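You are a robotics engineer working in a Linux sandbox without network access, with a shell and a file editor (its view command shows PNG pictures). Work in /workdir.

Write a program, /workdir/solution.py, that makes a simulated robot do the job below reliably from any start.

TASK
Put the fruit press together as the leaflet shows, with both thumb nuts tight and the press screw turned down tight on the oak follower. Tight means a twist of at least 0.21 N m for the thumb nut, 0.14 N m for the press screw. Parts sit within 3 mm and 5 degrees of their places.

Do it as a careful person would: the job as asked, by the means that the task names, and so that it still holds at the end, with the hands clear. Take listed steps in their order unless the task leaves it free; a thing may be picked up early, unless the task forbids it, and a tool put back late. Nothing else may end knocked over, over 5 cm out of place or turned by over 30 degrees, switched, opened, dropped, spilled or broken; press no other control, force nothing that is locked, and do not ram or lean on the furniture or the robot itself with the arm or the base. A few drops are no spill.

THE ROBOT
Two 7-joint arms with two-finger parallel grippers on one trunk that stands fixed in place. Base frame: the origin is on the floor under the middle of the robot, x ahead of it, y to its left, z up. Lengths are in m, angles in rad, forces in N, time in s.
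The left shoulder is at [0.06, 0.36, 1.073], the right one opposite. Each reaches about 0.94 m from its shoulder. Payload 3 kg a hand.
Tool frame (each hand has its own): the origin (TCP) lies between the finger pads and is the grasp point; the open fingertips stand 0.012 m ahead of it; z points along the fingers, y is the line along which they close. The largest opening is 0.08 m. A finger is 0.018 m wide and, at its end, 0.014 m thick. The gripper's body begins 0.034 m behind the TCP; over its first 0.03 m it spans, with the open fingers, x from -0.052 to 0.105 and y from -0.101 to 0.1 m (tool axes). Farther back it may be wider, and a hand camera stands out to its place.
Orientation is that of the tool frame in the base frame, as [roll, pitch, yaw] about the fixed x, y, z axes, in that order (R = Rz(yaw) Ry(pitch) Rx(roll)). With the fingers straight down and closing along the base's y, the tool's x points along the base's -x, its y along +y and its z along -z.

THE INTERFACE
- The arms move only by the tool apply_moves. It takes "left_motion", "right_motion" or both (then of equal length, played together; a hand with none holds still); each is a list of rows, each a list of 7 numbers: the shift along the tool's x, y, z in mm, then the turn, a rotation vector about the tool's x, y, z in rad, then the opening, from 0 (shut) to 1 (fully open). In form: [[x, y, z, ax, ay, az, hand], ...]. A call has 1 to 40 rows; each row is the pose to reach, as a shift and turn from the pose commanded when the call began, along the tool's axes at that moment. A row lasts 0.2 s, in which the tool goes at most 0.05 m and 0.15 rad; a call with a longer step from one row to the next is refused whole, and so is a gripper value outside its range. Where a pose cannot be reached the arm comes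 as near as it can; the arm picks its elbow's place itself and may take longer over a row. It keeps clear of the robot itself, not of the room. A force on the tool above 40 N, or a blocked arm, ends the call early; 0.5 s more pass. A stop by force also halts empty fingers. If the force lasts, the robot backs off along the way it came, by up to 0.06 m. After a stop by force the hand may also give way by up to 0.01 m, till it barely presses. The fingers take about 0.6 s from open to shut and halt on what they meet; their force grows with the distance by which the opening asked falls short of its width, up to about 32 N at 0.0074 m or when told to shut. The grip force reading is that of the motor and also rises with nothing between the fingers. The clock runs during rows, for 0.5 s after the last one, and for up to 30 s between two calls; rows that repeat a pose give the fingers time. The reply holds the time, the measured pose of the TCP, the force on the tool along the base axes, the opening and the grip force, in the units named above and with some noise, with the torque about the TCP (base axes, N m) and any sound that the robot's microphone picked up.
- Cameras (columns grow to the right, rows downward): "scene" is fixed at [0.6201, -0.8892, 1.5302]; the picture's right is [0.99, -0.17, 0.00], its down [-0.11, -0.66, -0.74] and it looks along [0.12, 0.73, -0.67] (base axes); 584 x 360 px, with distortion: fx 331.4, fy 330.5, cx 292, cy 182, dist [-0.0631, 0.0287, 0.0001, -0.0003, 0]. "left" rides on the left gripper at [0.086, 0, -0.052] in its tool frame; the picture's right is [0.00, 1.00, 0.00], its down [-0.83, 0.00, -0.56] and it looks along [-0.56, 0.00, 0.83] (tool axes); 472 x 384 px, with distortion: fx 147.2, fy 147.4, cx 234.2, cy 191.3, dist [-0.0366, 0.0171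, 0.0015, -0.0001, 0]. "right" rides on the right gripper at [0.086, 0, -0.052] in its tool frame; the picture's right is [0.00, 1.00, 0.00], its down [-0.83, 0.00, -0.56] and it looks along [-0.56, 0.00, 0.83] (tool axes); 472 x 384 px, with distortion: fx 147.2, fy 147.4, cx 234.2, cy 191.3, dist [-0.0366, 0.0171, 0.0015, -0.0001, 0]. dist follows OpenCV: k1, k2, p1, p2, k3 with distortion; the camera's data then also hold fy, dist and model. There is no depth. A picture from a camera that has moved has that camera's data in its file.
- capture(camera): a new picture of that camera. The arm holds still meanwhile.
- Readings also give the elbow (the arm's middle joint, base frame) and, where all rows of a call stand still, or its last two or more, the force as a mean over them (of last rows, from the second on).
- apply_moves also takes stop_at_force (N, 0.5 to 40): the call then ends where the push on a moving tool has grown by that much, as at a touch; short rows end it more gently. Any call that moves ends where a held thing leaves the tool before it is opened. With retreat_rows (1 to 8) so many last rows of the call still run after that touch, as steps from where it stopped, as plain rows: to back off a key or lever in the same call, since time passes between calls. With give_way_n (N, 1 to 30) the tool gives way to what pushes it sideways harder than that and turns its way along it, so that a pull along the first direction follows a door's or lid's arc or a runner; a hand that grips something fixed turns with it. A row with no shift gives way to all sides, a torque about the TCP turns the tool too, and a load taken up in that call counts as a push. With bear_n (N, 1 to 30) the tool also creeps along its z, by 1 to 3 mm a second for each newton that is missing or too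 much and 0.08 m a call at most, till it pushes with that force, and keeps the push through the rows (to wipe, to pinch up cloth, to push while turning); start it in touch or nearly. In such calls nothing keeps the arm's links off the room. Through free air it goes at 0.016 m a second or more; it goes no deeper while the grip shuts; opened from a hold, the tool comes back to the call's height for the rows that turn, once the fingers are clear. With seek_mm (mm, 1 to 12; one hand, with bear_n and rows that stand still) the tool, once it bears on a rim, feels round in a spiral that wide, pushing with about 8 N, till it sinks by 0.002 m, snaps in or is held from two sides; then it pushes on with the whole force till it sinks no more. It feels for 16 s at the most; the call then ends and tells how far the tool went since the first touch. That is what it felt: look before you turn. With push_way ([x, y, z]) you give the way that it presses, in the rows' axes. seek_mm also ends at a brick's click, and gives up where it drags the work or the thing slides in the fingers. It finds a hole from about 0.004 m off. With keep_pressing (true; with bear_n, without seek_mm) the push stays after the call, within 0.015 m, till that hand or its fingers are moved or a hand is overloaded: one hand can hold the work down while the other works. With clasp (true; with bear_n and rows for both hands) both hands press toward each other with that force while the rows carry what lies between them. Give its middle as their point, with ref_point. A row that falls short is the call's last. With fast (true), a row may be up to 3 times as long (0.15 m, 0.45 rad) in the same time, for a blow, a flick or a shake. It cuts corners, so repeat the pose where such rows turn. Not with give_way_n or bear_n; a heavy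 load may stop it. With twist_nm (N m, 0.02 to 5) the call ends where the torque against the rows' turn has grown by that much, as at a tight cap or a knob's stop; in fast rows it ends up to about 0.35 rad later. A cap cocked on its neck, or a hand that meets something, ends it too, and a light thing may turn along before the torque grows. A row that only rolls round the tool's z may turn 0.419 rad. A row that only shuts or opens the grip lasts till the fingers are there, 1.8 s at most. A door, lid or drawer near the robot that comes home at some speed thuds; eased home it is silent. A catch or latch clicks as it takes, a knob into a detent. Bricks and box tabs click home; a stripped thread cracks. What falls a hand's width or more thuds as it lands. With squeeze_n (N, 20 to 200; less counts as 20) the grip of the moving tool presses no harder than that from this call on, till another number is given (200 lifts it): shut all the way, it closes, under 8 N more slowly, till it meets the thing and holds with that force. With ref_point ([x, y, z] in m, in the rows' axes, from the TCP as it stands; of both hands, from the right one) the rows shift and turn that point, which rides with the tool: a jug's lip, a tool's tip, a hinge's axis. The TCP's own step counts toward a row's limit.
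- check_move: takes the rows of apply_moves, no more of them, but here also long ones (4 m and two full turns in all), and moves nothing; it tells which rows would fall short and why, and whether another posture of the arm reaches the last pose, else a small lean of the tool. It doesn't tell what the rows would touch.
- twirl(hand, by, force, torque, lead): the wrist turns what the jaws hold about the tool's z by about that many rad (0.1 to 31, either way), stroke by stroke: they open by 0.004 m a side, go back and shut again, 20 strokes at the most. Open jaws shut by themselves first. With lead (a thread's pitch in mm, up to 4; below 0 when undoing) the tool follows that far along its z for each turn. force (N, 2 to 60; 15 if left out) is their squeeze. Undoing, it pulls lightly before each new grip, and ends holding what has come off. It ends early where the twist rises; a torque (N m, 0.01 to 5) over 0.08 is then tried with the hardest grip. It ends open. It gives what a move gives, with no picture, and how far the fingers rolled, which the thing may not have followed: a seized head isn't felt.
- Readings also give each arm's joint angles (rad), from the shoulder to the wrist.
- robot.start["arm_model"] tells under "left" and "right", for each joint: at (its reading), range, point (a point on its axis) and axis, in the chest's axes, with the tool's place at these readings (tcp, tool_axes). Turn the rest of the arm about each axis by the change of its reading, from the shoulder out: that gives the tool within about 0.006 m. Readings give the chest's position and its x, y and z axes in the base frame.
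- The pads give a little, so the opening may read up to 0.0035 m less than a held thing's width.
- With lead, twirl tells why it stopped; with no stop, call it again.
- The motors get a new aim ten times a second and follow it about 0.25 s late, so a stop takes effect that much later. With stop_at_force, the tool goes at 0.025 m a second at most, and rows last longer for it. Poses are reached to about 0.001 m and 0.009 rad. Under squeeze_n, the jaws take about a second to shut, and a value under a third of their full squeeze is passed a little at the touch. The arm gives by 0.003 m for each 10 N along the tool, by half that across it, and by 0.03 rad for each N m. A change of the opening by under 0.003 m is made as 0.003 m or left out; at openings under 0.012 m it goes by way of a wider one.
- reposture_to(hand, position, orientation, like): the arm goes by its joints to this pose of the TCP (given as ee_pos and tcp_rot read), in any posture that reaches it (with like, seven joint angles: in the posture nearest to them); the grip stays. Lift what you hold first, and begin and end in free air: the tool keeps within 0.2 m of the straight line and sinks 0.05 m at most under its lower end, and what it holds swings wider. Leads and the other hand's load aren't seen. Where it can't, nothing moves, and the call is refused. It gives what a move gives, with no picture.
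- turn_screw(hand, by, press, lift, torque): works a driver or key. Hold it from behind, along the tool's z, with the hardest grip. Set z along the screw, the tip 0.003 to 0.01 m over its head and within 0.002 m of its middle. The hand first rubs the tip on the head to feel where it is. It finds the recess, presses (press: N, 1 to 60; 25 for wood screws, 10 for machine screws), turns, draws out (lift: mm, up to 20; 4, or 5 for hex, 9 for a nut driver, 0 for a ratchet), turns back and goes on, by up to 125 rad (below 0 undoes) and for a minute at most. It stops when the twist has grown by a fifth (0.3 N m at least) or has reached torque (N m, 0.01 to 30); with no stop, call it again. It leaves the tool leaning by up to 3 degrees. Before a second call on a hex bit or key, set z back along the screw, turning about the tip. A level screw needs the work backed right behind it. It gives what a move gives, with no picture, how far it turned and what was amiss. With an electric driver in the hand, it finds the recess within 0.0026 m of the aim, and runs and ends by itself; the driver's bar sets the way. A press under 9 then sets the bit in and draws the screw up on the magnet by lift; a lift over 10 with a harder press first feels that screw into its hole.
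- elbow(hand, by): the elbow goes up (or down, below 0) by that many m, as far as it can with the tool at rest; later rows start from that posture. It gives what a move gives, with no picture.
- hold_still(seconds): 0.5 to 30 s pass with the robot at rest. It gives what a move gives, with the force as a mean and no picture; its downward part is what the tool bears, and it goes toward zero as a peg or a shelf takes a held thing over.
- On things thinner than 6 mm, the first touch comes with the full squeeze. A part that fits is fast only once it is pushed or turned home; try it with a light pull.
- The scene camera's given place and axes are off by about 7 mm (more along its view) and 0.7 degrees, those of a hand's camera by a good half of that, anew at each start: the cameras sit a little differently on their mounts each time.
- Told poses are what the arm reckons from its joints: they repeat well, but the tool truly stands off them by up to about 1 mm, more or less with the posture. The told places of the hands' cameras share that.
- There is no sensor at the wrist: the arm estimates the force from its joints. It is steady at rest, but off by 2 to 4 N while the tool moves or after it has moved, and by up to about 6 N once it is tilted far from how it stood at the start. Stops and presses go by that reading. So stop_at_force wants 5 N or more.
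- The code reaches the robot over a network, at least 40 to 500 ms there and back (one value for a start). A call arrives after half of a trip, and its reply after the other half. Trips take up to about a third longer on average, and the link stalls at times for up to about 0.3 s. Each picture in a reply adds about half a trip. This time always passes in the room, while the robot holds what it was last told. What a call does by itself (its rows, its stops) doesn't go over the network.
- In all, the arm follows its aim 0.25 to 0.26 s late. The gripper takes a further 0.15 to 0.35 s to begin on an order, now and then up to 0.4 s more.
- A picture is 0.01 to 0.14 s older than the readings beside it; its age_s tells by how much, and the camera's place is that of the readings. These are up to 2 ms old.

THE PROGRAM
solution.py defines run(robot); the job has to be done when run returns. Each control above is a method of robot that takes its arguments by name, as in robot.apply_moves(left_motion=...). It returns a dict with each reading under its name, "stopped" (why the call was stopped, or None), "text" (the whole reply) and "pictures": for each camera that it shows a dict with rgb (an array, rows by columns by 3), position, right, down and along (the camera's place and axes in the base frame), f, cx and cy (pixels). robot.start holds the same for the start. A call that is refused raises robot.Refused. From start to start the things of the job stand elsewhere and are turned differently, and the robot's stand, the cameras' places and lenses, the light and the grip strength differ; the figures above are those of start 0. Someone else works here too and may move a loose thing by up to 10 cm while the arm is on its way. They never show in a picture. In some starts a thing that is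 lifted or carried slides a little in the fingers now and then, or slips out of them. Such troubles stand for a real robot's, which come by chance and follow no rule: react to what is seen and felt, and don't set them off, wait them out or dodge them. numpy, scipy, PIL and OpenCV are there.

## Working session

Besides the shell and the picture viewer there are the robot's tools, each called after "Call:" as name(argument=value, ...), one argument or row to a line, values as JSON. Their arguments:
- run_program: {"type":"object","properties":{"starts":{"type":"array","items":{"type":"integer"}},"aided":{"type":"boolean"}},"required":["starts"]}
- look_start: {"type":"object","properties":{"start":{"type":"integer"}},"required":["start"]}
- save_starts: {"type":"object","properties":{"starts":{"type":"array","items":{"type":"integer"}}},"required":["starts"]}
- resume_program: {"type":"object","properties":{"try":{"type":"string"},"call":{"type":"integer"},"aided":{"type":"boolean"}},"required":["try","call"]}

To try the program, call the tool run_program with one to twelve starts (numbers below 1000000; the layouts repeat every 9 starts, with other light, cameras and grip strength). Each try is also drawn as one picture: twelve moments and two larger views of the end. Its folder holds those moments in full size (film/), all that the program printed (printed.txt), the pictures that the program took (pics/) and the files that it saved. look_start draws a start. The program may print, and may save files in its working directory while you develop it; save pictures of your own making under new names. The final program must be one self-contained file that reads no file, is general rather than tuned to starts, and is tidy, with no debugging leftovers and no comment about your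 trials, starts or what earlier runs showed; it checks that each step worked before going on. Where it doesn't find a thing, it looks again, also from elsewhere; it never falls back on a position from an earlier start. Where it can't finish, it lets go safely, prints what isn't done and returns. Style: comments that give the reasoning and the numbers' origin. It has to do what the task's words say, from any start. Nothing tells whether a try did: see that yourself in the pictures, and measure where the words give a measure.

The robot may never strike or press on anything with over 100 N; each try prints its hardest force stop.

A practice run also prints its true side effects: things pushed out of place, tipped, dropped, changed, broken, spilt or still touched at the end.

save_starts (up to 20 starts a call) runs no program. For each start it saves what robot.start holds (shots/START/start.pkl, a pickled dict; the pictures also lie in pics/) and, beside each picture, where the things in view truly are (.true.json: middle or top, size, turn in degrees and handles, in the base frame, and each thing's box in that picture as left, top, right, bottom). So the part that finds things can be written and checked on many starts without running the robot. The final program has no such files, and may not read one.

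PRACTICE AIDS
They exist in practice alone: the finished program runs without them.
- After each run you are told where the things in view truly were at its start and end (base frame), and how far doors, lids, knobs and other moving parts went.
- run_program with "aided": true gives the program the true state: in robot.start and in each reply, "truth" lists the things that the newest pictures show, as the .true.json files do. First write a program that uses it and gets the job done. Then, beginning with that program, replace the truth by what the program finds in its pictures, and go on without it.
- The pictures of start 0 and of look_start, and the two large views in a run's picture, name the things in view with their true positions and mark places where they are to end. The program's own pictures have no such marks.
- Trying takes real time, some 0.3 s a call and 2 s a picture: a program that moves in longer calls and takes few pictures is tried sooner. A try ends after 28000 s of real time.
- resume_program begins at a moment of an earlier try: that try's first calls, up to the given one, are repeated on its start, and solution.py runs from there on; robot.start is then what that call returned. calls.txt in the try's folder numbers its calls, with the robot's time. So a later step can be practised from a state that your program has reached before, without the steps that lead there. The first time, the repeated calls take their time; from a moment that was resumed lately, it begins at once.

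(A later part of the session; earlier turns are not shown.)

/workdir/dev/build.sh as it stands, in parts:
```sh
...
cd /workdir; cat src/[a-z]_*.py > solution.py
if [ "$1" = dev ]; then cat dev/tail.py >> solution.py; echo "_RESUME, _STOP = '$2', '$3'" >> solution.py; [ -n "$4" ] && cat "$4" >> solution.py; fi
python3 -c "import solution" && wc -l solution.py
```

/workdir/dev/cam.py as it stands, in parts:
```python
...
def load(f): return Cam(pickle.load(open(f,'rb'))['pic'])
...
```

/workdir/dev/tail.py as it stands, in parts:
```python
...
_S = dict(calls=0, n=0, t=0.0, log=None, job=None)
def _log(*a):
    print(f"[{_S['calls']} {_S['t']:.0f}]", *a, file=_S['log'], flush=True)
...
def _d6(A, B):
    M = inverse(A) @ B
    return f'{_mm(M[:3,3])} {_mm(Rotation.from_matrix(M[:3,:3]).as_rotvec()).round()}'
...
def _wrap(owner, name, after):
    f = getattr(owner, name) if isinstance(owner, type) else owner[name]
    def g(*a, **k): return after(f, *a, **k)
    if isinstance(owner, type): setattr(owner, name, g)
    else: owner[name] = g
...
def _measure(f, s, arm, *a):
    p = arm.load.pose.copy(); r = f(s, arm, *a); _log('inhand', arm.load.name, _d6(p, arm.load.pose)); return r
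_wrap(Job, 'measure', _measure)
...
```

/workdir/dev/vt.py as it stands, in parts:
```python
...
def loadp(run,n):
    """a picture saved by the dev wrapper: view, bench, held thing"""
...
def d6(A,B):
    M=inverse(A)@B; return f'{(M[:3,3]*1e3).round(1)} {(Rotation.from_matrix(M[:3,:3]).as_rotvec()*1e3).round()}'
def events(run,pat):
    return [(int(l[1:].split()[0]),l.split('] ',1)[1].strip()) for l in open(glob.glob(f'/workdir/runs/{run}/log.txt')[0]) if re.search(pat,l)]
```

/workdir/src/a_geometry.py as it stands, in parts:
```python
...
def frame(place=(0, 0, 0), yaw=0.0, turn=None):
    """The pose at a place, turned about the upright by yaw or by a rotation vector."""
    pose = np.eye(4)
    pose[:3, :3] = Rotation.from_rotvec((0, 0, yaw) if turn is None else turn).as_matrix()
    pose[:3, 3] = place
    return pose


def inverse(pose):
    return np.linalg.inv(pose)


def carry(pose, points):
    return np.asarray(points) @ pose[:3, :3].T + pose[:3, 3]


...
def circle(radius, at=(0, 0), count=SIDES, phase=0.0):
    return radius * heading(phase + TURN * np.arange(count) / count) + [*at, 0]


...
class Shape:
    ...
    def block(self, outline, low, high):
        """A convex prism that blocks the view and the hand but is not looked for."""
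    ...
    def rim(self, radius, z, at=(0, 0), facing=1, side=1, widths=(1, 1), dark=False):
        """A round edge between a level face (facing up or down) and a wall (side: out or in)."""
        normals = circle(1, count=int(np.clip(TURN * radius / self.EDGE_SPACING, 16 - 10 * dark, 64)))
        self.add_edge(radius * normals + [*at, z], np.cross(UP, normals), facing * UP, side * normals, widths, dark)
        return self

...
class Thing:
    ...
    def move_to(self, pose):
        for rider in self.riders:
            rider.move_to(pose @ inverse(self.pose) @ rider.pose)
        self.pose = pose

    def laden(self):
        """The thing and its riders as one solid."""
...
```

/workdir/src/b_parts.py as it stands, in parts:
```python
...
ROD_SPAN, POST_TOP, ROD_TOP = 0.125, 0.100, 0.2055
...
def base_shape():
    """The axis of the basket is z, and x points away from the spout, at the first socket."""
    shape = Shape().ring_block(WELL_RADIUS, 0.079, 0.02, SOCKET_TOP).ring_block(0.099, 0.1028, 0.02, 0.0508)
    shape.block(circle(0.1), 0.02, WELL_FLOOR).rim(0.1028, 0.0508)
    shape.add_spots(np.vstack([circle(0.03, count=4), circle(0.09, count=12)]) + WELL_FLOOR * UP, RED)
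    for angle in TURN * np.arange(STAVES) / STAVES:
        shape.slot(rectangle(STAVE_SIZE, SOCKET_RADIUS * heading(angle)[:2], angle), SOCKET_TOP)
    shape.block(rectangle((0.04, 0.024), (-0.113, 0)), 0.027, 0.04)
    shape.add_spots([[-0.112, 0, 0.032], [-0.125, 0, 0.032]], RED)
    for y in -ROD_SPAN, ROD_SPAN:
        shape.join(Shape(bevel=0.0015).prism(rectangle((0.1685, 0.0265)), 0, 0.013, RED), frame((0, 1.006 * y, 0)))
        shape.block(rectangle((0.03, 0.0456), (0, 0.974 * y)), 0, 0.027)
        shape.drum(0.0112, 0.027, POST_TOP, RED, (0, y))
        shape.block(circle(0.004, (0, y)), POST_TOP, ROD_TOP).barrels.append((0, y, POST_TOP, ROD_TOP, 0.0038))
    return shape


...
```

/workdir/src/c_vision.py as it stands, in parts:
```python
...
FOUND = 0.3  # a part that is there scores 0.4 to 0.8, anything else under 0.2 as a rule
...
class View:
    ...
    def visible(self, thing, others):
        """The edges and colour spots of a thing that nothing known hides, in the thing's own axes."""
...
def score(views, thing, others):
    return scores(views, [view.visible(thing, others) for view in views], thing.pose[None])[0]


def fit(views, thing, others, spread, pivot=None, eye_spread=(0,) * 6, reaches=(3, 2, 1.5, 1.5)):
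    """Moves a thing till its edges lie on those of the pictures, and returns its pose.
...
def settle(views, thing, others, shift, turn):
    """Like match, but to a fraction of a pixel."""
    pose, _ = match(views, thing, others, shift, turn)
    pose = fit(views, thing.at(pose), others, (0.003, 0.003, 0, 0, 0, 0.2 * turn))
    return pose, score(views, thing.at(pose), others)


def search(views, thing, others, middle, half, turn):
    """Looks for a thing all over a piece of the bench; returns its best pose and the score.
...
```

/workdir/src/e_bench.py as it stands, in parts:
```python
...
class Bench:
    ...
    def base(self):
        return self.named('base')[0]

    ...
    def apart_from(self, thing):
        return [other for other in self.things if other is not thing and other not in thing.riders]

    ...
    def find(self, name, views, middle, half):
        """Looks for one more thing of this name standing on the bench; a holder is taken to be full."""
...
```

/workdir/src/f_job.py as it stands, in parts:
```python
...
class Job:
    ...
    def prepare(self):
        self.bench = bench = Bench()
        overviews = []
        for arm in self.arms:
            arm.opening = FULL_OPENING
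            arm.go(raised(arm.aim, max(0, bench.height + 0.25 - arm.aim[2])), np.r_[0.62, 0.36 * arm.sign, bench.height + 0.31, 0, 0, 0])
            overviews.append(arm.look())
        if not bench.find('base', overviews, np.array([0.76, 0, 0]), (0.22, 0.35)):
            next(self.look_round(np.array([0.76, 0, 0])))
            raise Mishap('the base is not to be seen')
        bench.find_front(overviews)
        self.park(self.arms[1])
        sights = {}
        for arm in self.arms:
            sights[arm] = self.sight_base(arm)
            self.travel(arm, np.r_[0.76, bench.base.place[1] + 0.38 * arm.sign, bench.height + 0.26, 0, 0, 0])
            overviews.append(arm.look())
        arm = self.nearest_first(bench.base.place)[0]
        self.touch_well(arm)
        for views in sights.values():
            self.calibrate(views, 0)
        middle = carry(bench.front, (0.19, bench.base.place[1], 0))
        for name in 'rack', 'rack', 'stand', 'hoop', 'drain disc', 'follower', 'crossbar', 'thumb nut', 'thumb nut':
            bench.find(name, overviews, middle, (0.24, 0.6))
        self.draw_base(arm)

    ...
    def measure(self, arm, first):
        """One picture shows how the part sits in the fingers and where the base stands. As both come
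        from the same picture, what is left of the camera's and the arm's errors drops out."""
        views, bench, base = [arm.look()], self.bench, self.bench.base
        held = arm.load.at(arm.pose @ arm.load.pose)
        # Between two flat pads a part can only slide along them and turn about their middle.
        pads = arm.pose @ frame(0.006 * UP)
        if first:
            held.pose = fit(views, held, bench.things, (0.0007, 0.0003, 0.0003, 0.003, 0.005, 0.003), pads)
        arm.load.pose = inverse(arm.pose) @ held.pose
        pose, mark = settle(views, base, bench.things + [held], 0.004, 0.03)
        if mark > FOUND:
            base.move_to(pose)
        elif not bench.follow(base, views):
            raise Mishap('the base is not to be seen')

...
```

View /workdir/tmp/a.png

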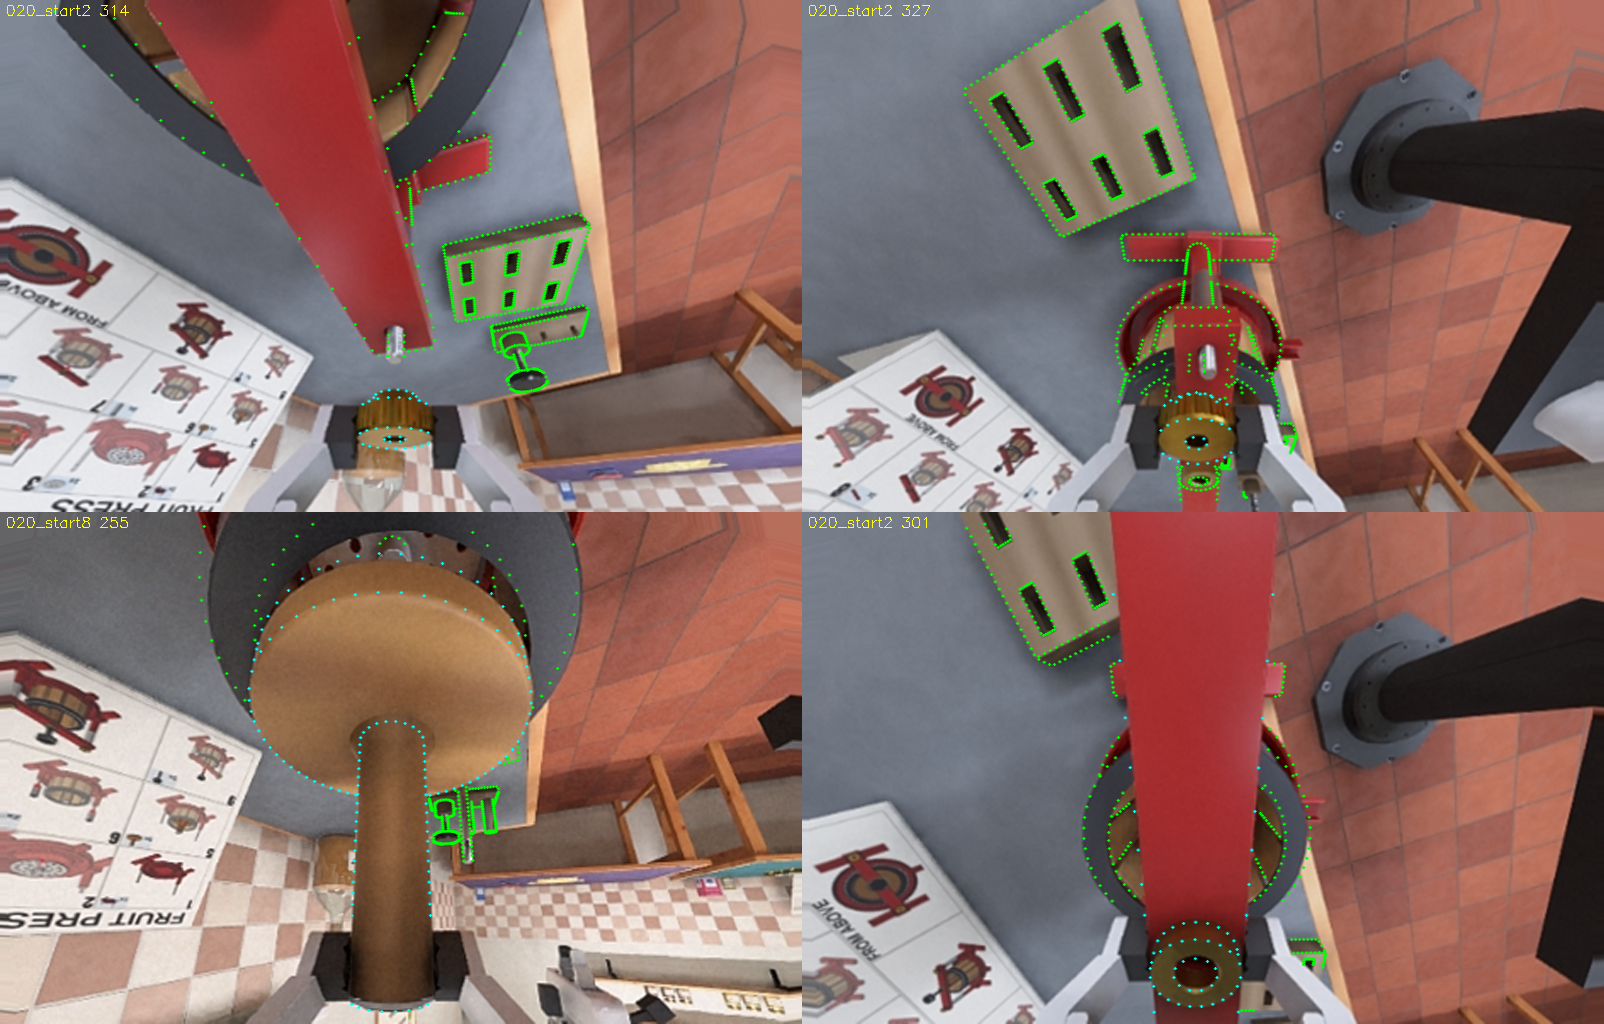

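```bash
cd /workdir && python3 - <<'E'
import sys; sys.path.insert(0,'dev'); from ed import sub
sub('b_parts.py',
"        shape.block(circle(0.004, (0, y)), POST_TOP, ROD_TOP).barrels.append((0, y, POST_TOP, ROD_TOP, 0.0038))\n",
"        shape.block(circle(0.004, (0, y)), POST_TOP, ROD_TOP).barrels.append((0, y, POST_TOP, ROD_TOP, 0.0038))\n        shape.rim(0.0036, ROD_TOP, (0, y), widths=(0, 1))\n")
sub('f_job.py',
"""        pose, mark = settle(views, base, bench.things + [held], 0.004, 0.03)
        if mark > FOUND:
            base.move_to(pose)
""","""        whole, others = base.laden(), bench.apart_from(base) + [held]
        pose = fit(views, whole, others, (0.0015, 0.0015, 0, 0, 0, 0.002), frame(held.place), reaches=(4, 3, 2, 1.5))
        if score(views, whole.at(pose), others) > 0.6 * FOUND:
            base.move_to(pose)
""",
"""        if not bench.find('base', overviews, np.array([0.76, 0, 0]), (0.22, 0.35)):
""","""        if not any(bench.find('base', [view], np.array([0.76, 0, 0]), (0.22, 0.35)) for view in overviews):
""")
sub('dev/tail.py',
"""    p = arm.load.pose.copy(); r = f(s, arm, *a); _log('inhand', arm.load.name, _d6(p, arm.load.pose)); return r""",
"""    p = arm.load.pose.copy(); b = s.bench.base.pose; r = f(s, arm, *a); _log('inhand', arm.load.name, _d6(p, arm.load.pose), 'base', _d6(b, s.bench.base.pose), _S.get('score')); return r
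def _score(f, *a):
    r = f(*a); _S['score'] = round(float(r), 2); return r
_wrap(globals(), 'score', _score)""")
E
cat > dev/t8.py <<'E'
exec(open('/workdir/dev/vt.py').read())
for run in ['020_start2','020_start7']:
    ev=events(run,'inhand')
    ref=None
    for n,l in ev:
        v,b,held=loadp(run,n)
        if held.name in('stave','drain disc'): ref=b.base.pose; continue
        b.base.move_to(ref)
        t=time.time()
        whole,others=b.base.laden(),b.apart_from(b.base)+[held]
        pose=fit([v],whole,others,(0.0015,0.0015,0,0,0,0.002),frame(held.place),reaches=(4,3,2,1.5))
        at=frame(held.place)
        print(run,n,held.name,d6(at,pose@inverse(ref)@at),round(score([v],whole.at(pose),others),2),len(v.visible(whole,others)[0]),round(time.time()-t,2),'held rel', (carry(inverse(pose),held.place)*1e3).round(1))
E
python3 dev/t8.py
```

```text
020_start2 237 hoop [ 0.1 -0.2  0. ] [ 0.  0. -1.] 0.45 478 0.11 held rel [ -0.3   0.3 152.4]
020_start2 251 follower [-0.4  0.7  0. ] [ 0.  0. -0.] 0.2 189 0.1 held rel [  1.   -1.8 156.6]
020_start2 265 sleeve [-0.1 -0.6  0. ] [ 0.  0. -0.] 0.36 701 0.11 held rel [  -0.5 -121.   223.2]
020_start2 278 sleeve [ 0.4 -0.1  0. ] [ 0.  0. -1.] 0.4 791 0.16 held rel [  2.6 124.6 224.4]
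020_start2 293 crossbar [1.3 1.  0. ] [ 0.  0. -1.] 0.43 162 0.13 held rel [  1.3  -3.4 223.7]
020_start2 297 crossbar [ 1.2  1.2 -0. ] [ 0.  0. -1.] 0.41 190 0.13 held rel [ -0.7  -1.3 212.3]
020_start2 301 crossbar [1.3 1.  0. ] [ 0.  0. -1.] 0.41 196 0.13 held rel [ -1.7   1.1 211.4]
020_start2 314 thumb nut [0.7 0.4 0. ] [ 0.  0. -0.] 0.48 253 0.07 held rel [ -0.4 125.3 223.8]
020_start2 327 thumb nut [-0.1  0.6  0. ] [ 0.  0. -2.] 0.43 425 0.17 held rel [   5.1 -124.5  224. ]
020_start2 331 thumb nut [0.  0.4 0. ] [ 0.  0. -1.] 0.45 400 0.16 held rel [   0.2 -123.6  211.2]
020_start2 335 thumb nut [0.1 1.7 0. ] [ 0.  0. -1.] 0.42 393 0.16 held rel [  -0.4 -123.7  211.5]
020_start2 339 thumb nut [-0.   0.4  0. ] [ 0.  0. -1.] 0.42 404 0.15 held rel [   0.4 -122.5  212.3]
020_start2 343 thumb nut [0.2 1.8 0. ] [ 0.  0. -1.] 0.38 413 0.16 held rel [   0.2 -122.4  212.6]
020_start2 347 thumb nut [-0.2  0.5  0. ] [ 0.  0. -1.] 0.43 403 0.16 held rel [  -0.8 -122.4  212.1]
020_start2 351 thumb nut [0.3 1.3 0. ] [ 0.  0. -1.] 0.43 401 0.16 held rel [  -1.4 -124.2  211.6]
020_start2 355 thumb nut [-0.2  0.4  0. ] [ 0.  0. -1.] 0.45 397 0.16 held rel [  -0.  -123.8  211.8]
020_start2 359 thumb nut [0.1 0.5 0. ] [ 0.  0. -1.] 0.45 398 0.15 held rel [   0.  -123.9  211.5]
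020_start2 363 thumb nut [0.  0.8 0. ] [ 0.  0. -1.] 0.46 403 0.16 held rel [   2.2 -122.2  212.4]
020_start2 367 thumb nut [0.2 1.  0. ] [ 0.  0. -1.] 0.41 412 0.16 held rel [  -0.1 -121.8  212.4]
020_start2 371 thumb nut [-0.3  0.7  0. ] [ 0.  0. -1.] 0.41 407 0.16 held rel [   0.2 -121.6  212.2]
020_start2 375 thumb nut [-0.1  0.3  0. ] [ 0.  0. -2.] 0.45 404 0.16 held rel [  -2.4 -121.5  212.2]
020_start2 379 thumb nut [-0.1  0.3  0. ] [ 0.  0. -2.] 0.46 391 0.15 held rel [  -2.3 -122.6  210.8]
020_start2 525 press screw [-1.2 -0.9 -0. ] [ 0.  0. -3.] 0.33 605 0.16 held rel [  1.1   3.3 215.9]
020_start7 243 hoop [-0.4  0.6  0. ] [0. 0. 1.] 0.4 358 0.09 held rel [  0.6  -0.8 152.1]
020_start7 257 follower [-0.6  0.6  0. ] [0. 0. 0.] 0.37 367 0.12 held rel [ -0.4   0.5 155.2]
020_start7 271 sleeve [-0.3 -0.   0. ] [0. 0. 2.] 0.32 585 0.1 held rel [   0.3 -125.6  220. ]
020_start7 284 sleeve [-0.4 -0.4  0. ] [0. 0. 3.] 0.36 668 0.12 held rel [  0.2 125.5 224.3]
020_start7 288 sleeve [-0.1  0.1  0. ] [0. 0. 2.] 0.38 636 0.12 held rel [ -0.5 122.2 211.9]
020_start7 337 crossbar [-0.2  1.   0. ] [ 0.  0. -0.] 0.42 148 0.12 held rel [  1.9  -1.9 223.3]
020_start7 350 thumb nut [-0.7  0.4  0. ] [ 0.  0. -0.] 0.32 432 0.11 held rel [  1.3 126.1 223.4]
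020_start7 363 thumb nut [0.2 1.  0. ] [ 0.  0. -2.] 0.39 432 0.15 held rel [  -4.5 -126.5  223.9]
020_start7 367 thumb nut [0.4 1.8 0. ] [ 0.  0. -1.] 0.39 421 0.15 held rel [   1.4 -124.9  211.9]
020_start7 371 thumb nut [0.3 1.4 0. ] [ 0.  0. -1.] 0.39 419 0.16 held rel [  -0.6 -122.9  212.2]
020_start7 375 thumb nut [0.2 1.6 0. ] [ 0.  0. -1.] 0.41 426 0.16 held rel [   1.3 -124.7  211.7]
020_start7 379 thumb nut [0.5 1.7 0. ] [ 0.  0. -2.] 0.4 425 0.16 held rel [   0.4 -122.9  212.2]
020_start7 383 thumb nut [0.2 1.4 0. ] [ 0.  0. -1.] 0.38 423 0.16 held rel [  -0.2 -122.7  212.2]
020_start7 387 thumb nut [0.3 1.7 0. ] [ 0.  0. -1.] 0.41 419 0.16 held rel [  -0.7 -124.1  212.1]
020_start7 391 thumb nut [0.1 1.  0. ] [ 0.  0. -1.] 0.4 419 0.16 held rel [  -0.4 -123.5  211.9]
020_start7 395 thumb nut [0.3 1.6 0. ] [ 0.  0. -1.] 0.39 420 0.17 held rel [   1.  -124.5  212. ]
020_start7 399 thumb nut [0.2 1.9 0. ] [ 0.  0. -1.] 0.41 428 0.16 held rel [   0.4 -123.8  212. ]
020_start7 403 thumb nut [0.2 1.5 0. ] [ 0.  0. -1.] 0.4 426 0.16 held rel [   1.1 -122.2  211.8]
020_start7 407 thumb nut [-0.2  1.5  0. ] [ 0.  0. -1.] 0.38 432 0.17 held rel [   0.8 -121.6  211.5]
020_start7 411 thumb nut [-0.1  1.5  0. ] [ 0.  0. -1.] 0.4 415 0.16 held rel [  -1.7 -122.   211.8]
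020_start7 415 thumb nut [-0.   1.6  0. ] [ 0.  0. -1.] 0.39 417 0.17 held rel [  -0.7 -123.8  211.7]
020_start7 419 thumb nut [0.1 1.2 0. ] [ 0.  0. -1.] 0.42 424 0.16 held rel [  -1.8 -124.3  211.8]
020_start7 423 thumb nut [0.3 1.2 0. ] [ 0.  0. -2.] 0.41 411 0.17 held rel [  -2.3 -124.9  211. ]
020_start7 427 thumb nut [0.3 1.7 0. ] [ 0.  0. -1.] 0.4 410 0.17 held rel [   1.  -125.8  211.7]
020_start7 431 thumb nut [0.1 2.  0. ] [ 0.  0. -1.] 0.41 419 0.17 held rel [   1.3 -125.   211.3]
020_start7 445 thumb nut [-0.2  0.8  0. ] [0. 0. 0.] 0.39 502 0.17 held rel [   0.7 -123.2  224.1]
020_start7 449 thumb nut [0.  1.7 0. ] [ 0.  0. -0.] 0.38 480 0.17 held rel [  -0.2 -123.8  211.9]
020_start7 453 thumb nut [0.1 1.7 0. ] [ 0.  0. -0.] 0.36 487 0.17 held rel [   0.9 -123.2  212.6]
020_start7 457 thumb nut [-0.1  1.5  0. ] [ 0.  0. -1.] 0.36 483 0.18 held rel [   2.7 -123.6  211.9]
020_start7 461 thumb nut [0.  1.6 0. ] [ 0.  0. -0.] 0.38 484 0.18 held rel [   1.2 -122.5  211.6]
020_start7 465 thumb nut [0.1 2.1 0. ] [ 0.  0. -1.] 0.37 477 0.18 held rel [  -1.1 -123.8  212.1]
020_start7 469 thumb nut [-0.1  1.9  0. ] [ 0.  0. -1.] 0.36 482 0.2 held rel [  -1.3 -123.2  211.8]
020_start7 473 thumb nut [0.3 2.  0. ] [ 0.  0. -1.] 0.37 477 0.18 held rel [  -1.1 -125.4  211.5]
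020_start7 477 thumb nut [0.1 1.6 0. ] [ 0.  0. -0.] 0.37 480 0.17 held rel [   1.  -123.6  211.6]
020_start7 481 thumb nut [-0.1  1.2  0. ] [ 0.  0. -1.] 0.37 488 0.17 held rel [   3.  -122.1  211.9]
020_start7 485 thumb nut [0.3 1.5 0. ] [0. 0. 0.] 0.36 486 0.17 held rel [   1.7 -122.2  211.7]
020_start7 489 thumb nut [0.1 1.6 0. ] [ 0.  0. -0.] 0.37 481 0.17 held rel [   0.8 -122.4  211.3]
020_start7 493 thumb nut [0.3 1.8 0. ] [ 0.  0. -1.] 0.38 486 0.16 held rel [  -0.1 -122.7  211.9]
020_start7 497 thumb nut [0.1 1.7 0. ] [ 0.  0. -1.] 0.37 483 0.16 held rel [  -2.  -122.8  211.5]
020_start7 501 thumb nut [0.1 1.7 0. ] [ 0.  0. -0.] 0.37 474 0.16 held rel [  -0.7 -125.   212.3]
020_start7 569 press screw [-1.1 -0.4  0. ] [0. 0. 2.] 0.32 602 0.15 held rel [  1.    3.2 216.2]
```

```bash
cd /workdir && grep -n "seek_mm" dev/*.py | cut -c1-220; grep -il "seek\|spiral\|felt" runs/0{0,1}*/printed.txt runs/0{0,1}*/calls.txt | head; grep -h -i "seek" runs/00*/calls.txt | head -5 | cut -c1-300
cat > dev/t8.py <<'E'
exec(open('/workdir/dev/vt.py').read())
for run in ['020_start2','020_start7']:
    n=[n for n,l in events(run,'inhand stave')][-1]
    v,b,held=loadp(run,n); ref=b.base.pose
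    last=None
    for n,l in events(run,'twirl|====='):
        if '=====' in l: last=l; continue
        if last:
            p=np.array(eval(re.search(r'\[.*?\]',l).group(0))); print(run,n,last,l[6],(carry(inverse(ref),p)*1e3).round(1)); last=None
E
python3 dev/t8.py
```

```text
dev/e8.py:5:    r=Rr.go(bear_n=10,seek_mm=4,hold=2); Rr.P('seek'); print(r['text'][-600:])
dev/e8.py:12:    r=arm.go(bear_n=10,seek_mm=4,hold=2); arm.P('seek'); print(r['text'][-600:])
runs/013_start0/printed.txt
020_start2 382 ===== put in thumb nut 2 of 2 r [  -0.3 -124.6  212.6]
020_start2 390 ===== tighten thumb nut 1 of 2 l [  0.7 125.  210.2]
020_start2 406 ===== tighten thumb nut 1 of 2 l [  0.2 125.7 206.2]
020_start2 422 ===== tighten thumb nut 1 of 2 l [  0.4 124.7 207.9]
020_start2 438 ===== tighten thumb nut 1 of 2 l [  0.4 124.9 206.7]
020_start2 449 ===== tighten thumb nut 2 of 2 r [  -0.7 -124.5  207.7]
020_start2 464 ===== tighten thumb nut 2 of 2 r [  -0.5 -125.6  206.1]
020_start2 477 ===== tighten thumb nut 2 of 2 r [  -1.1 -126.1  206.8]
020_start2 492 ===== tighten thumb nut 2 of 2 r [  -1.7 -123.   204.8]
020_start2 508 ===== tighten thumb nut 2 of 2 r [  -2.2 -125.5  204.5]
020_start2 528 ===== put in press screw 1 of 1 l [ -0.4  -0.9 272.3]
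020_start2 535 ===== tighten press screw 1 of 1 l [ -0.4  -0.8 261.6]
020_start7 512 ===== tighten thumb nut 1 of 2 l [ -0.8 125.7 211.1]
020_start7 526 ===== tighten thumb nut 1 of 2 l [ -2.5 126.2 206.9]
020_start7 539 ===== tighten thumb nut 2 of 2 r [  -0.1 -124.4  207.3]
020_start7 553 ===== tighten thumb nut 2 of 2 r [  -0.5 -126.1  209.3]
020_start7 572 ===== put in press screw 1 of 1 l [ -0.4   0.6 272.5]
020_start7 581 ===== tighten press screw 1 of 1 r [ -2.1   0.5 263.5]
```

```bash
cd /workdir && cat dev/e8.py | head -20; grep -A3 -i "seek" runs/013_start0/printed.txt | cut -c1-700 | head -30; python3 dev/v.py -o -s 7 -z 190,170,290,285 020_start7 367 449 020_start2 331 314
```

```text
def run(robot):
    b=Bot(robot); Rr=Arm(b,'right'); Ll=Arm(b,'left'); Rr.o=0
    A=V(0.68245,-0.04414); by=0.19943
    b.snap('right','s7')
    r=Rr.go(bear_n=10,seek_mm=4,hold=2); Rr.P('seek'); print(r['text'][-600:])
    b.snap('right','s7b')
    Rr.go(o=0.25); Rr.go(Rr.p+Z*0.125); Rr.go(V(0.55,-0.4,1.05),0,(0,0),o=1)
    arm=Ll; ra=-0.1626; S=V(0.667,0.2195); an=by+2*np.pi/11; T=A+0.0658*U(an)
    y0=arm.fityaw(ra+np.pi/2,S); y1=arm.fityaw(an+np.pi/2,T)
    arm.go(S+Z*0.99,y0,(0,0),o=0.3); arm.go(S+Z*0.88); b.snap('left','s1a'); arm.go(S+Z*0.844); arm.go(o=0); b.snap('left','s1b'); arm.go(S+Z*0.88,step=0.01); arm.go(S+Z*1.06); b.snap('left','s1c')
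    arm.go(T+Z*1.06,y1); arm.go(T+Z*0.98); b.snap('left','s1d'); arm.go(T+Z*0.888,step=0.015); b.snap('left','s1e')
    r=arm.go(bear_n=10,seek_mm=4,hold=2); arm.P('seek'); print(r['text'][-600:])
    arm.go(o=0.25); arm.go(arm.p+Z*0.125); arm.go(A+Z*0.99,0,(0,0),o=1); b.snap('left','st')
    H=V(0.8804,0.2157)
    arm.go(H+Z*0.93-V(0.09,0),0,(0,0)); b.snap('left','h0')
    arm.go(H+Z*0.93-V(0.09,0),-2.0,(0,0)); b.snap('left','h1')
    arm.go(H+Z*0.93-V(0.09,0),-3.3,(0,0)); b.snap('left','h2')
    arm.go(H+Z*0.93-V(0.09,0),-1.75,(0,0))
seek 259.6 [0.6533, -0.1, 0.8657] [-3.119, 0.0, 2.629] [1.4, 0.2, -0.9] [-0.01, -0.06, 0.25] 0.0119 32.0 stopped in row 3 (right hand): it sank and bears again, or is held from two sides; the com
]
right_mean force: [1.12, -1.66, 6.89]
right_ft_torque: [-0.01, -0.06, 0.25]
--
seek 284.6 [0.7307, 0.0009, 0.8814] [-3.141, -0.023, 2.339] [0.2, 0.9, 0.7] [-0.1, 0.03, 0.17] 0.0119 32.3 stopped in row 3 (left hand): the force on the tool passed its limit at 40 N (the readings
_gripper_width: 0.0795
right_finger_force: 0.1
right_joint angles: [-0.007, -0.145, -0.075, 2.295, -0.007, 0.988, -0.077]
```

View /workdir/tmp/a.png

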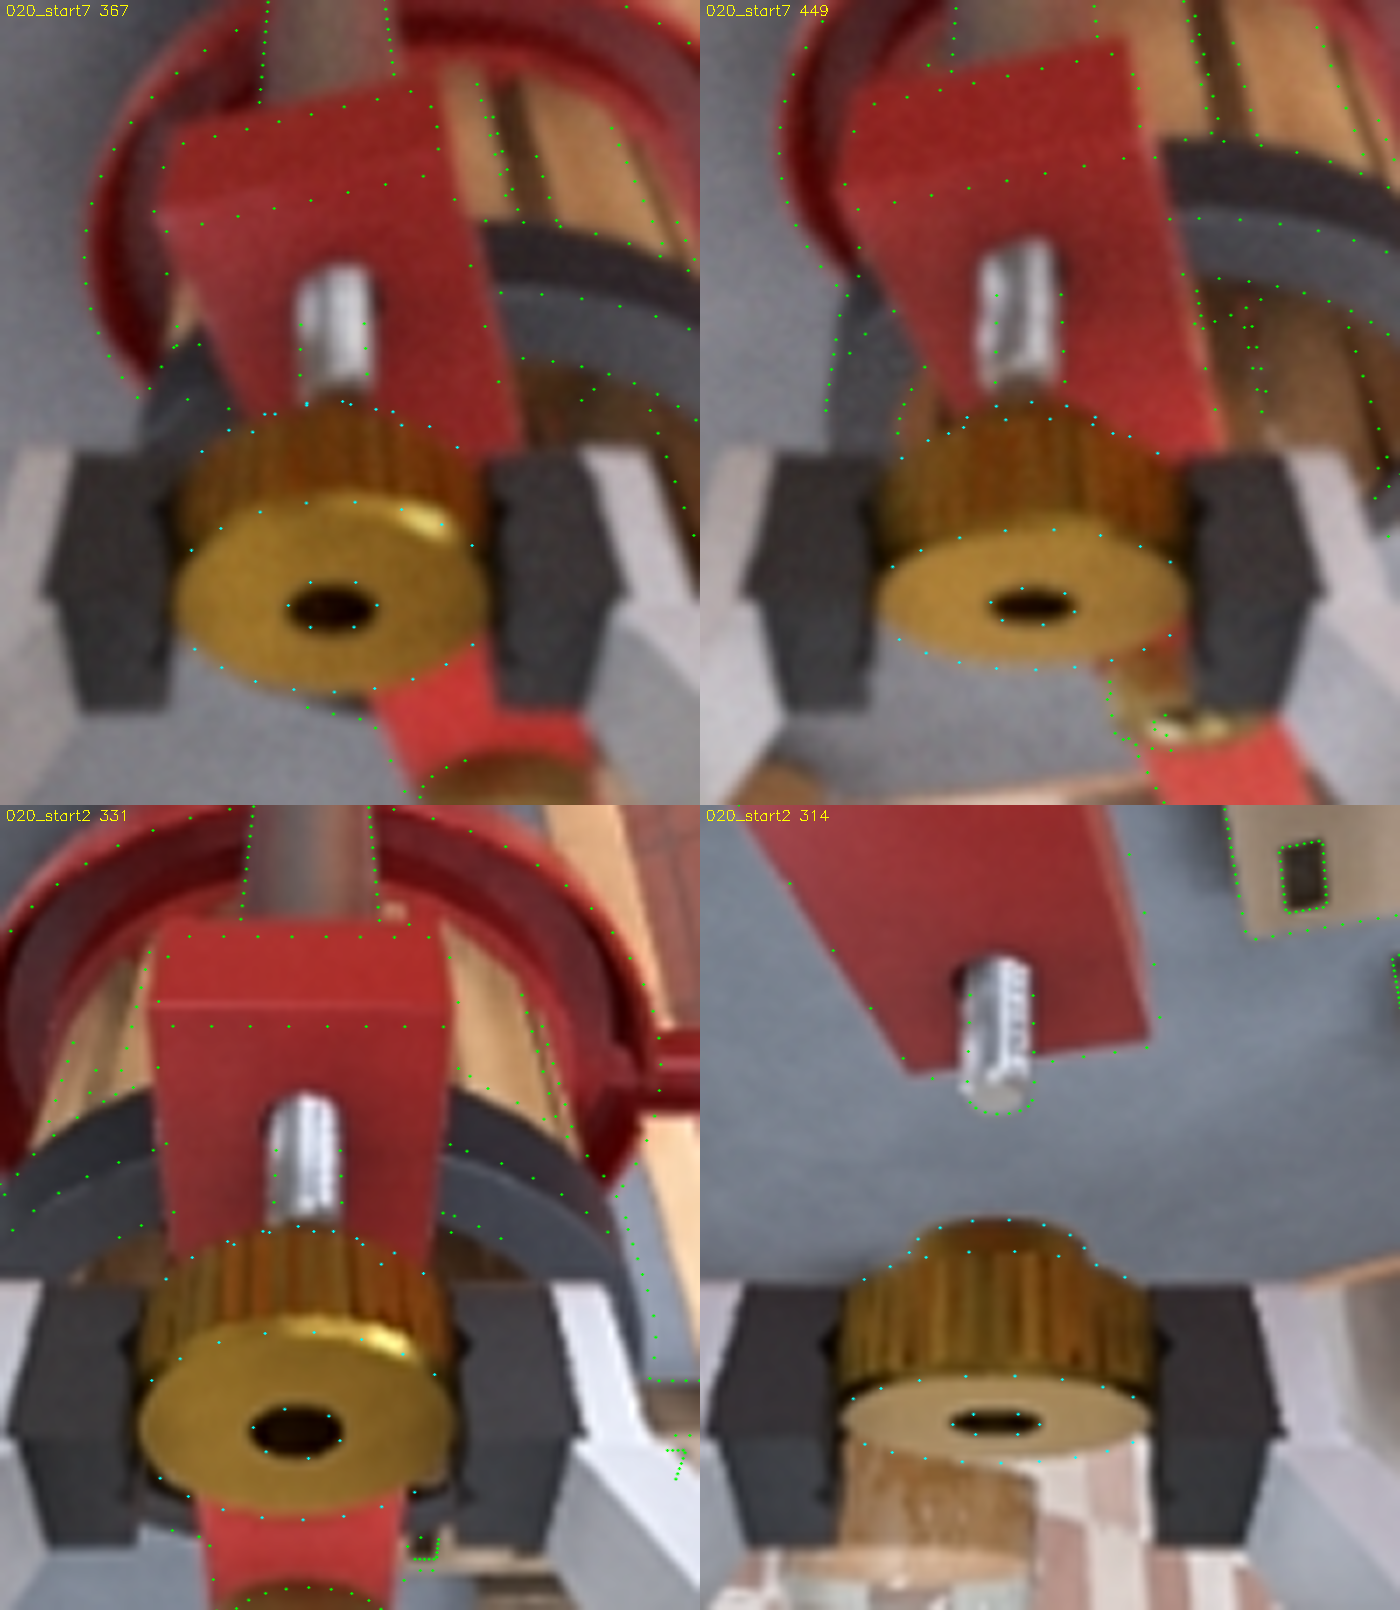

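```bash
cd /workdir && for s in 0 1 2 3 6 7 8; do echo s$s; sed -n '/put in hoop/,/put in sleeve 1/p' runs/020_start$s/log.txt | grep -B1 "felt\|inspect" | grep -v "look\|^--" | cut -c1-140 | head -6; done; for s in 2 7; do grep "inspect \(sl\|cr\|dr\|pr\)\|felt \(sl\|cr\|dr\|pr\)" runs/020_start$s/log.txt; done
```

```text
s0
[255 511]    apply l 13 F [0.6011, -0.0477, 0.8922] [0.0, 0.5, 0.9] 0.0165 31.9 stopped in row 13 (left hand): the force on the tool changed
[255 511] felt hoop True [-0.4 -1.  11.5] [-4. -4. -0.]
[258 514] inspect hoop [-0.3 -0.9 10.7] [  2. -22.  -0.]
[269 541]    apply r 30 F [0.6678, -0.029, 0.8969] [2.1, -1.0, 0.0] 0.0297 32.1 stopped in row 30 (right hand): the force on the tool change
[269 541] felt follower True [ 0.5 -1.   1.1] [-3. -3.  1.]
[272 544] inspect follower None
s1
[258 538]    apply l 13 F [0.5987, 0.0868, 0.8941] [1.5, 0.1, 0.9] 0.0168 32.4 stopped in row 11 (left hand): the force on the tool changed 
[258 538] felt hoop True [ 0.6  1.3 13.7] [ 4.  1. -5.]
[262 544]    apply l 13 F [0.599, 0.0866, 0.8939] [0.5, 1.0, 3.0] 0.0168 32.2 stopped in row 10 (left hand): the force on the tool changed 
[262 544] felt hoop True [ 0.5  0.9 13. ] [-3.  3. -4.]
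[265 546] inspect hoop [-0.4  2.9 10.9] [-10. -12.   0.]
[276 576]    apply r 30 F [0.6607, 0.1086, 0.8974] [-0.1, 0.6, 0.9] 0.0297 32.2 stopped in row 30 (right hand): the force on the tool change
s2
[239 472]    apply l 13 F [0.6131, -0.0094, 0.8927] [1.5, 0.6, 1.8] 0.0169 44.2 stopped in row 11 (left hand): the force on the tool changed
[239 472] felt hoop True [-0.   1.2 13.2] [ 3. -4.  0.]
[242 474] inspect hoop [-0.2  1.1  7.5] [-7. -9. -0.]
[253 502]    apply r 30 F [0.6825, 0.006, 0.8984] [1.2, -2.0, 0.8] 0.0294 43.9 stopped in row 30 (right hand): the force on the tool change 
[253 502] felt follower True [-0.3 -0.6  2.3] [ 4. -5.  2.]
[256 505] inspect follower [-1.1  1.8 -0.2] [-3. -3. -0.]
s3
[250 492]    apply l 13 F [0.5892, -0.101, 0.8924] [0.9, -2.0, -2.7] 0.0167 28.6 stopped in row 13 (left hand): the force on the tool change
[250 492] felt hoop True [-0.1 -0.1  9.9] [ 0. -1. -1.]
[253 494] inspect hoop [-2.3  1.5  2. ] [ 5.  7. -0.]
[264 522]    apply r 30 F [0.6583, -0.1065, 0.8961] [0.3, -0.3, -1.8] 0.03 28.0 stopped in row 30 (right hand): the force on the tool change
[264 522] felt follower True [ 1.6 -0.4  0.8] [-3. -6. -1.]
[267 524] inspect follower None
s6
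[250 518]    apply l 13 F [0.621, -0.0791, 0.8887] [-0.7, -0.1, 4.0] 0.0166 28.4  
[250 518] felt hoop False [0.  0.8 6.1] [-2.  3. -1.]
[253 521] inspect hoop [0.8 2.8 1.8] [-6.  2. -0.]
[273 562]    apply r 30 F [0.6886, -0.0681, 0.8954] [-1.0, -0.6, 1.8] 0.0301 27.9 stopped in row 30 (right hand): the force on the tool chan
[273 562] felt follower True [ 0.3 -0.5  0.5] [-6. -4.  2.]
[276 565] inspect follower None
s7
[245 494]    apply l 13 F [0.6062, -0.03, 0.8941] [0.4, 0.3, -3.1] 0.0168 28.6 stopped in row 12 (left hand): the force on the tool changed 
[245 494] felt hoop True [ 0.3 -0.5 11.6] [ 5. -0. -6.]
[248 497] inspect hoop [-2.9  1.  -1.8] [3. 8. 0.]
[259 524]    apply r 30 F [0.6756, -0.0189, 0.8954] [-2.9, 0.1, 1.8] 0.0299 29.4 stopped in row 29 (right hand): the force on the tool chang
[259 524] felt follower True [ 1.3 -1.1  1.3] [-4. -3.  3.]
[262 527] inspect follower [-0.6 -2.4  2.6] [ 1. -8.  0.]
s8
[243 503]    apply l 13 F [0.6132, 0.0865, 0.8902] [-1.7, -1.7, 0.6] 0.0165 32.6 stopped in row 13 (left hand): the force on the tool change
[243 503] felt hoop True [ 1.6 -2.1  9.8] [-2. -4. -5.]
[246 505] inspect hoop [-0.8  2.   7.7] [  0. -13.  -0.]
[48 132] felt drain disc True [0.7 0.1 0.2] [ 4.  1. -1.]
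[51 134] inspect drain disc [ 1.2 -0.1 -0.2] [-2.  1.  0.]
[267 529] felt sleeve True [-0.1  0.1 62.2] [-0. -1.  5.]
[270 531] inspect sleeve [-1.1  0.2  1.4] [ 1. -0.  0.]
[280 551] felt sleeve True [-1.   0.7 58.5] [-1. -0. -7.]
[283 553] inspect sleeve [-2.1  0.4  1. ] [-0. -1. -0.]
[295 580] felt crossbar True [-0.1  0.6  9.1] [ 5.  5. -2.]
[299 585] felt crossbar True [-0.8 -0.8 14. ] [-1. -7. -2.]
[303 592] felt crossbar False [ 0.2  1.  -0.4] [-0. -9. -3.]
[306 595] inspect crossbar [1.7 0.5 0.9] [ 1.  2. -3.]
[527 3603] felt press screw True [-1.4  0.2 17.5] [-5.  5. -0.]
[530 3622] inspect press screw [ 0.3  0.8 13.7] [-1. -5. 46.]
[539 3742] inspect press screw [0.1 0.  0.1] [ -2.  -4. 100.]
[54 142] felt drain disc True [ 0.6 -0.2  1. ] [-0. -3.  0.]
[57 145] inspect drain disc [ 0.2 -0.1  0.5] [-1.  6.  0.]
[273 554] felt sleeve False [-0.9  0.6  9.6] [-0.  8. -2.]
[276 557] inspect sleeve [-1.9  1.  -0.1] [ 1. -2. -0.]
[286 576] felt sleeve True [  0.4  -0.7 106.5] [ 1. -3. -0.]
[290 582] felt sleeve True [-1.3  0.4 67.1] [ 3. -2.  1.]
[293 584] inspect sleeve [-2.3  0.9 -1.3] [-1. -8. -0.]
[339 689] felt crossbar True [0.6 0.  0.2] [ 2.  0. -3.]
[342 692] inspect crossbar [ 1.  -0.1  0.5] [ 2.  2. -6.]
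[571 2130] felt press screw True [-1.1  1.3 17.1] [1. 4. 5.]
[574 2139] inspect press screw [-0.1  0.3 15.1] [ -1.  -5. -52.]
[585 2268] inspect press screw [-0.1  0.2  0.4] [ -4.  -1. 103.]
```

```bash
cd /workdir && for k in stave "drain disc"; do cat runs/020_start*/log.txt | grep "felt $k" | sed 's/.*\(True\|False\) \[\([^]]*\)\].*/\2/' | awk '$3<21{printf "%s ", $3}' | tr ' ' '\n' | sort -n | tr '\n' ' '; echo; cat runs/020_start*/log.txt | grep "inspect $k" | sed 's/.*inspect [a-z ]* \[\([^]]*\)\].*/\1/' | awk '{printf "%s\n", $3}' | sort -n | tr '\n' ' '; echo; done
```

```text
-2.2 -0.5 -0.4 -0.4 -0.4 -0.3 -0.3 -0.2 -0.2 -0.2 -0.2 -0.2 -0.2 -0.1 -0.1 -0.1 -0.1 -0.1 -0.1 -0.1 -0.1 -0.1 -0. -0. -0. 0. 0. 0. 0. 0. 0.1 0.1 0.1 0.2 0.2 0.2 0.2 0.2 0.2 0.2 0.2 0.2 0.3 0.3 0.3 0.3 0.3 0.3 0.3 0.3 0.3 0.3 0.4 0.4 0.4 0.4 0.4 0.4 0.4 0.4 0.4 0.4 0.4 0.4 0.5 0.5 0.5 0.5 0.5 0.5 0.5 0.5 0.5 0.5 0.5 0.5 0.6 0.6 0.6 0.6 0.6 0.7 0.7 0.8 0.8 15.4 15.5 15.8 15.9 15.9 15.9 16.2 16.2 16.3 16.5 16.7 16.7 16.8 17.2 
-0.7 -0.5 -0.5 -0.3 -0.3 -0.3 -0.2 -0.2 -0.1 -0.1 -0.1 -0. -0. -0. -0. -0. -0. -0. 0. 0. 0. 0. 0. 0.1 0.1 0.1 0.1 0.1 0.1 0.2 0.2 0.2 0.2 0.2 0.2 0.2 0.2 0.2 0.2 0.3 0.3 0.3 0.3 0.3 0.3 0.3 0.3 0.4 0.4 0.4 0.4 0.4 0.4 0.4 0.4 0.4 0.4 0.4 0.5 0.5 0.5 0.5 0.5 0.5 0.5 0.6 0.7 0.7 0.7 0.7 0.9 1. 1.1 1.1 1.2 1.2 1.3 1.4 1.4 1.6 1.6 1.8 2.2 2.4 2.5 
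0.1 0.2 0.2 0.3 0.3 0.6 0.7 1. 
-0.6 -0.2 0.2 0.3 0.5 0.5 0.6 0.8 
```

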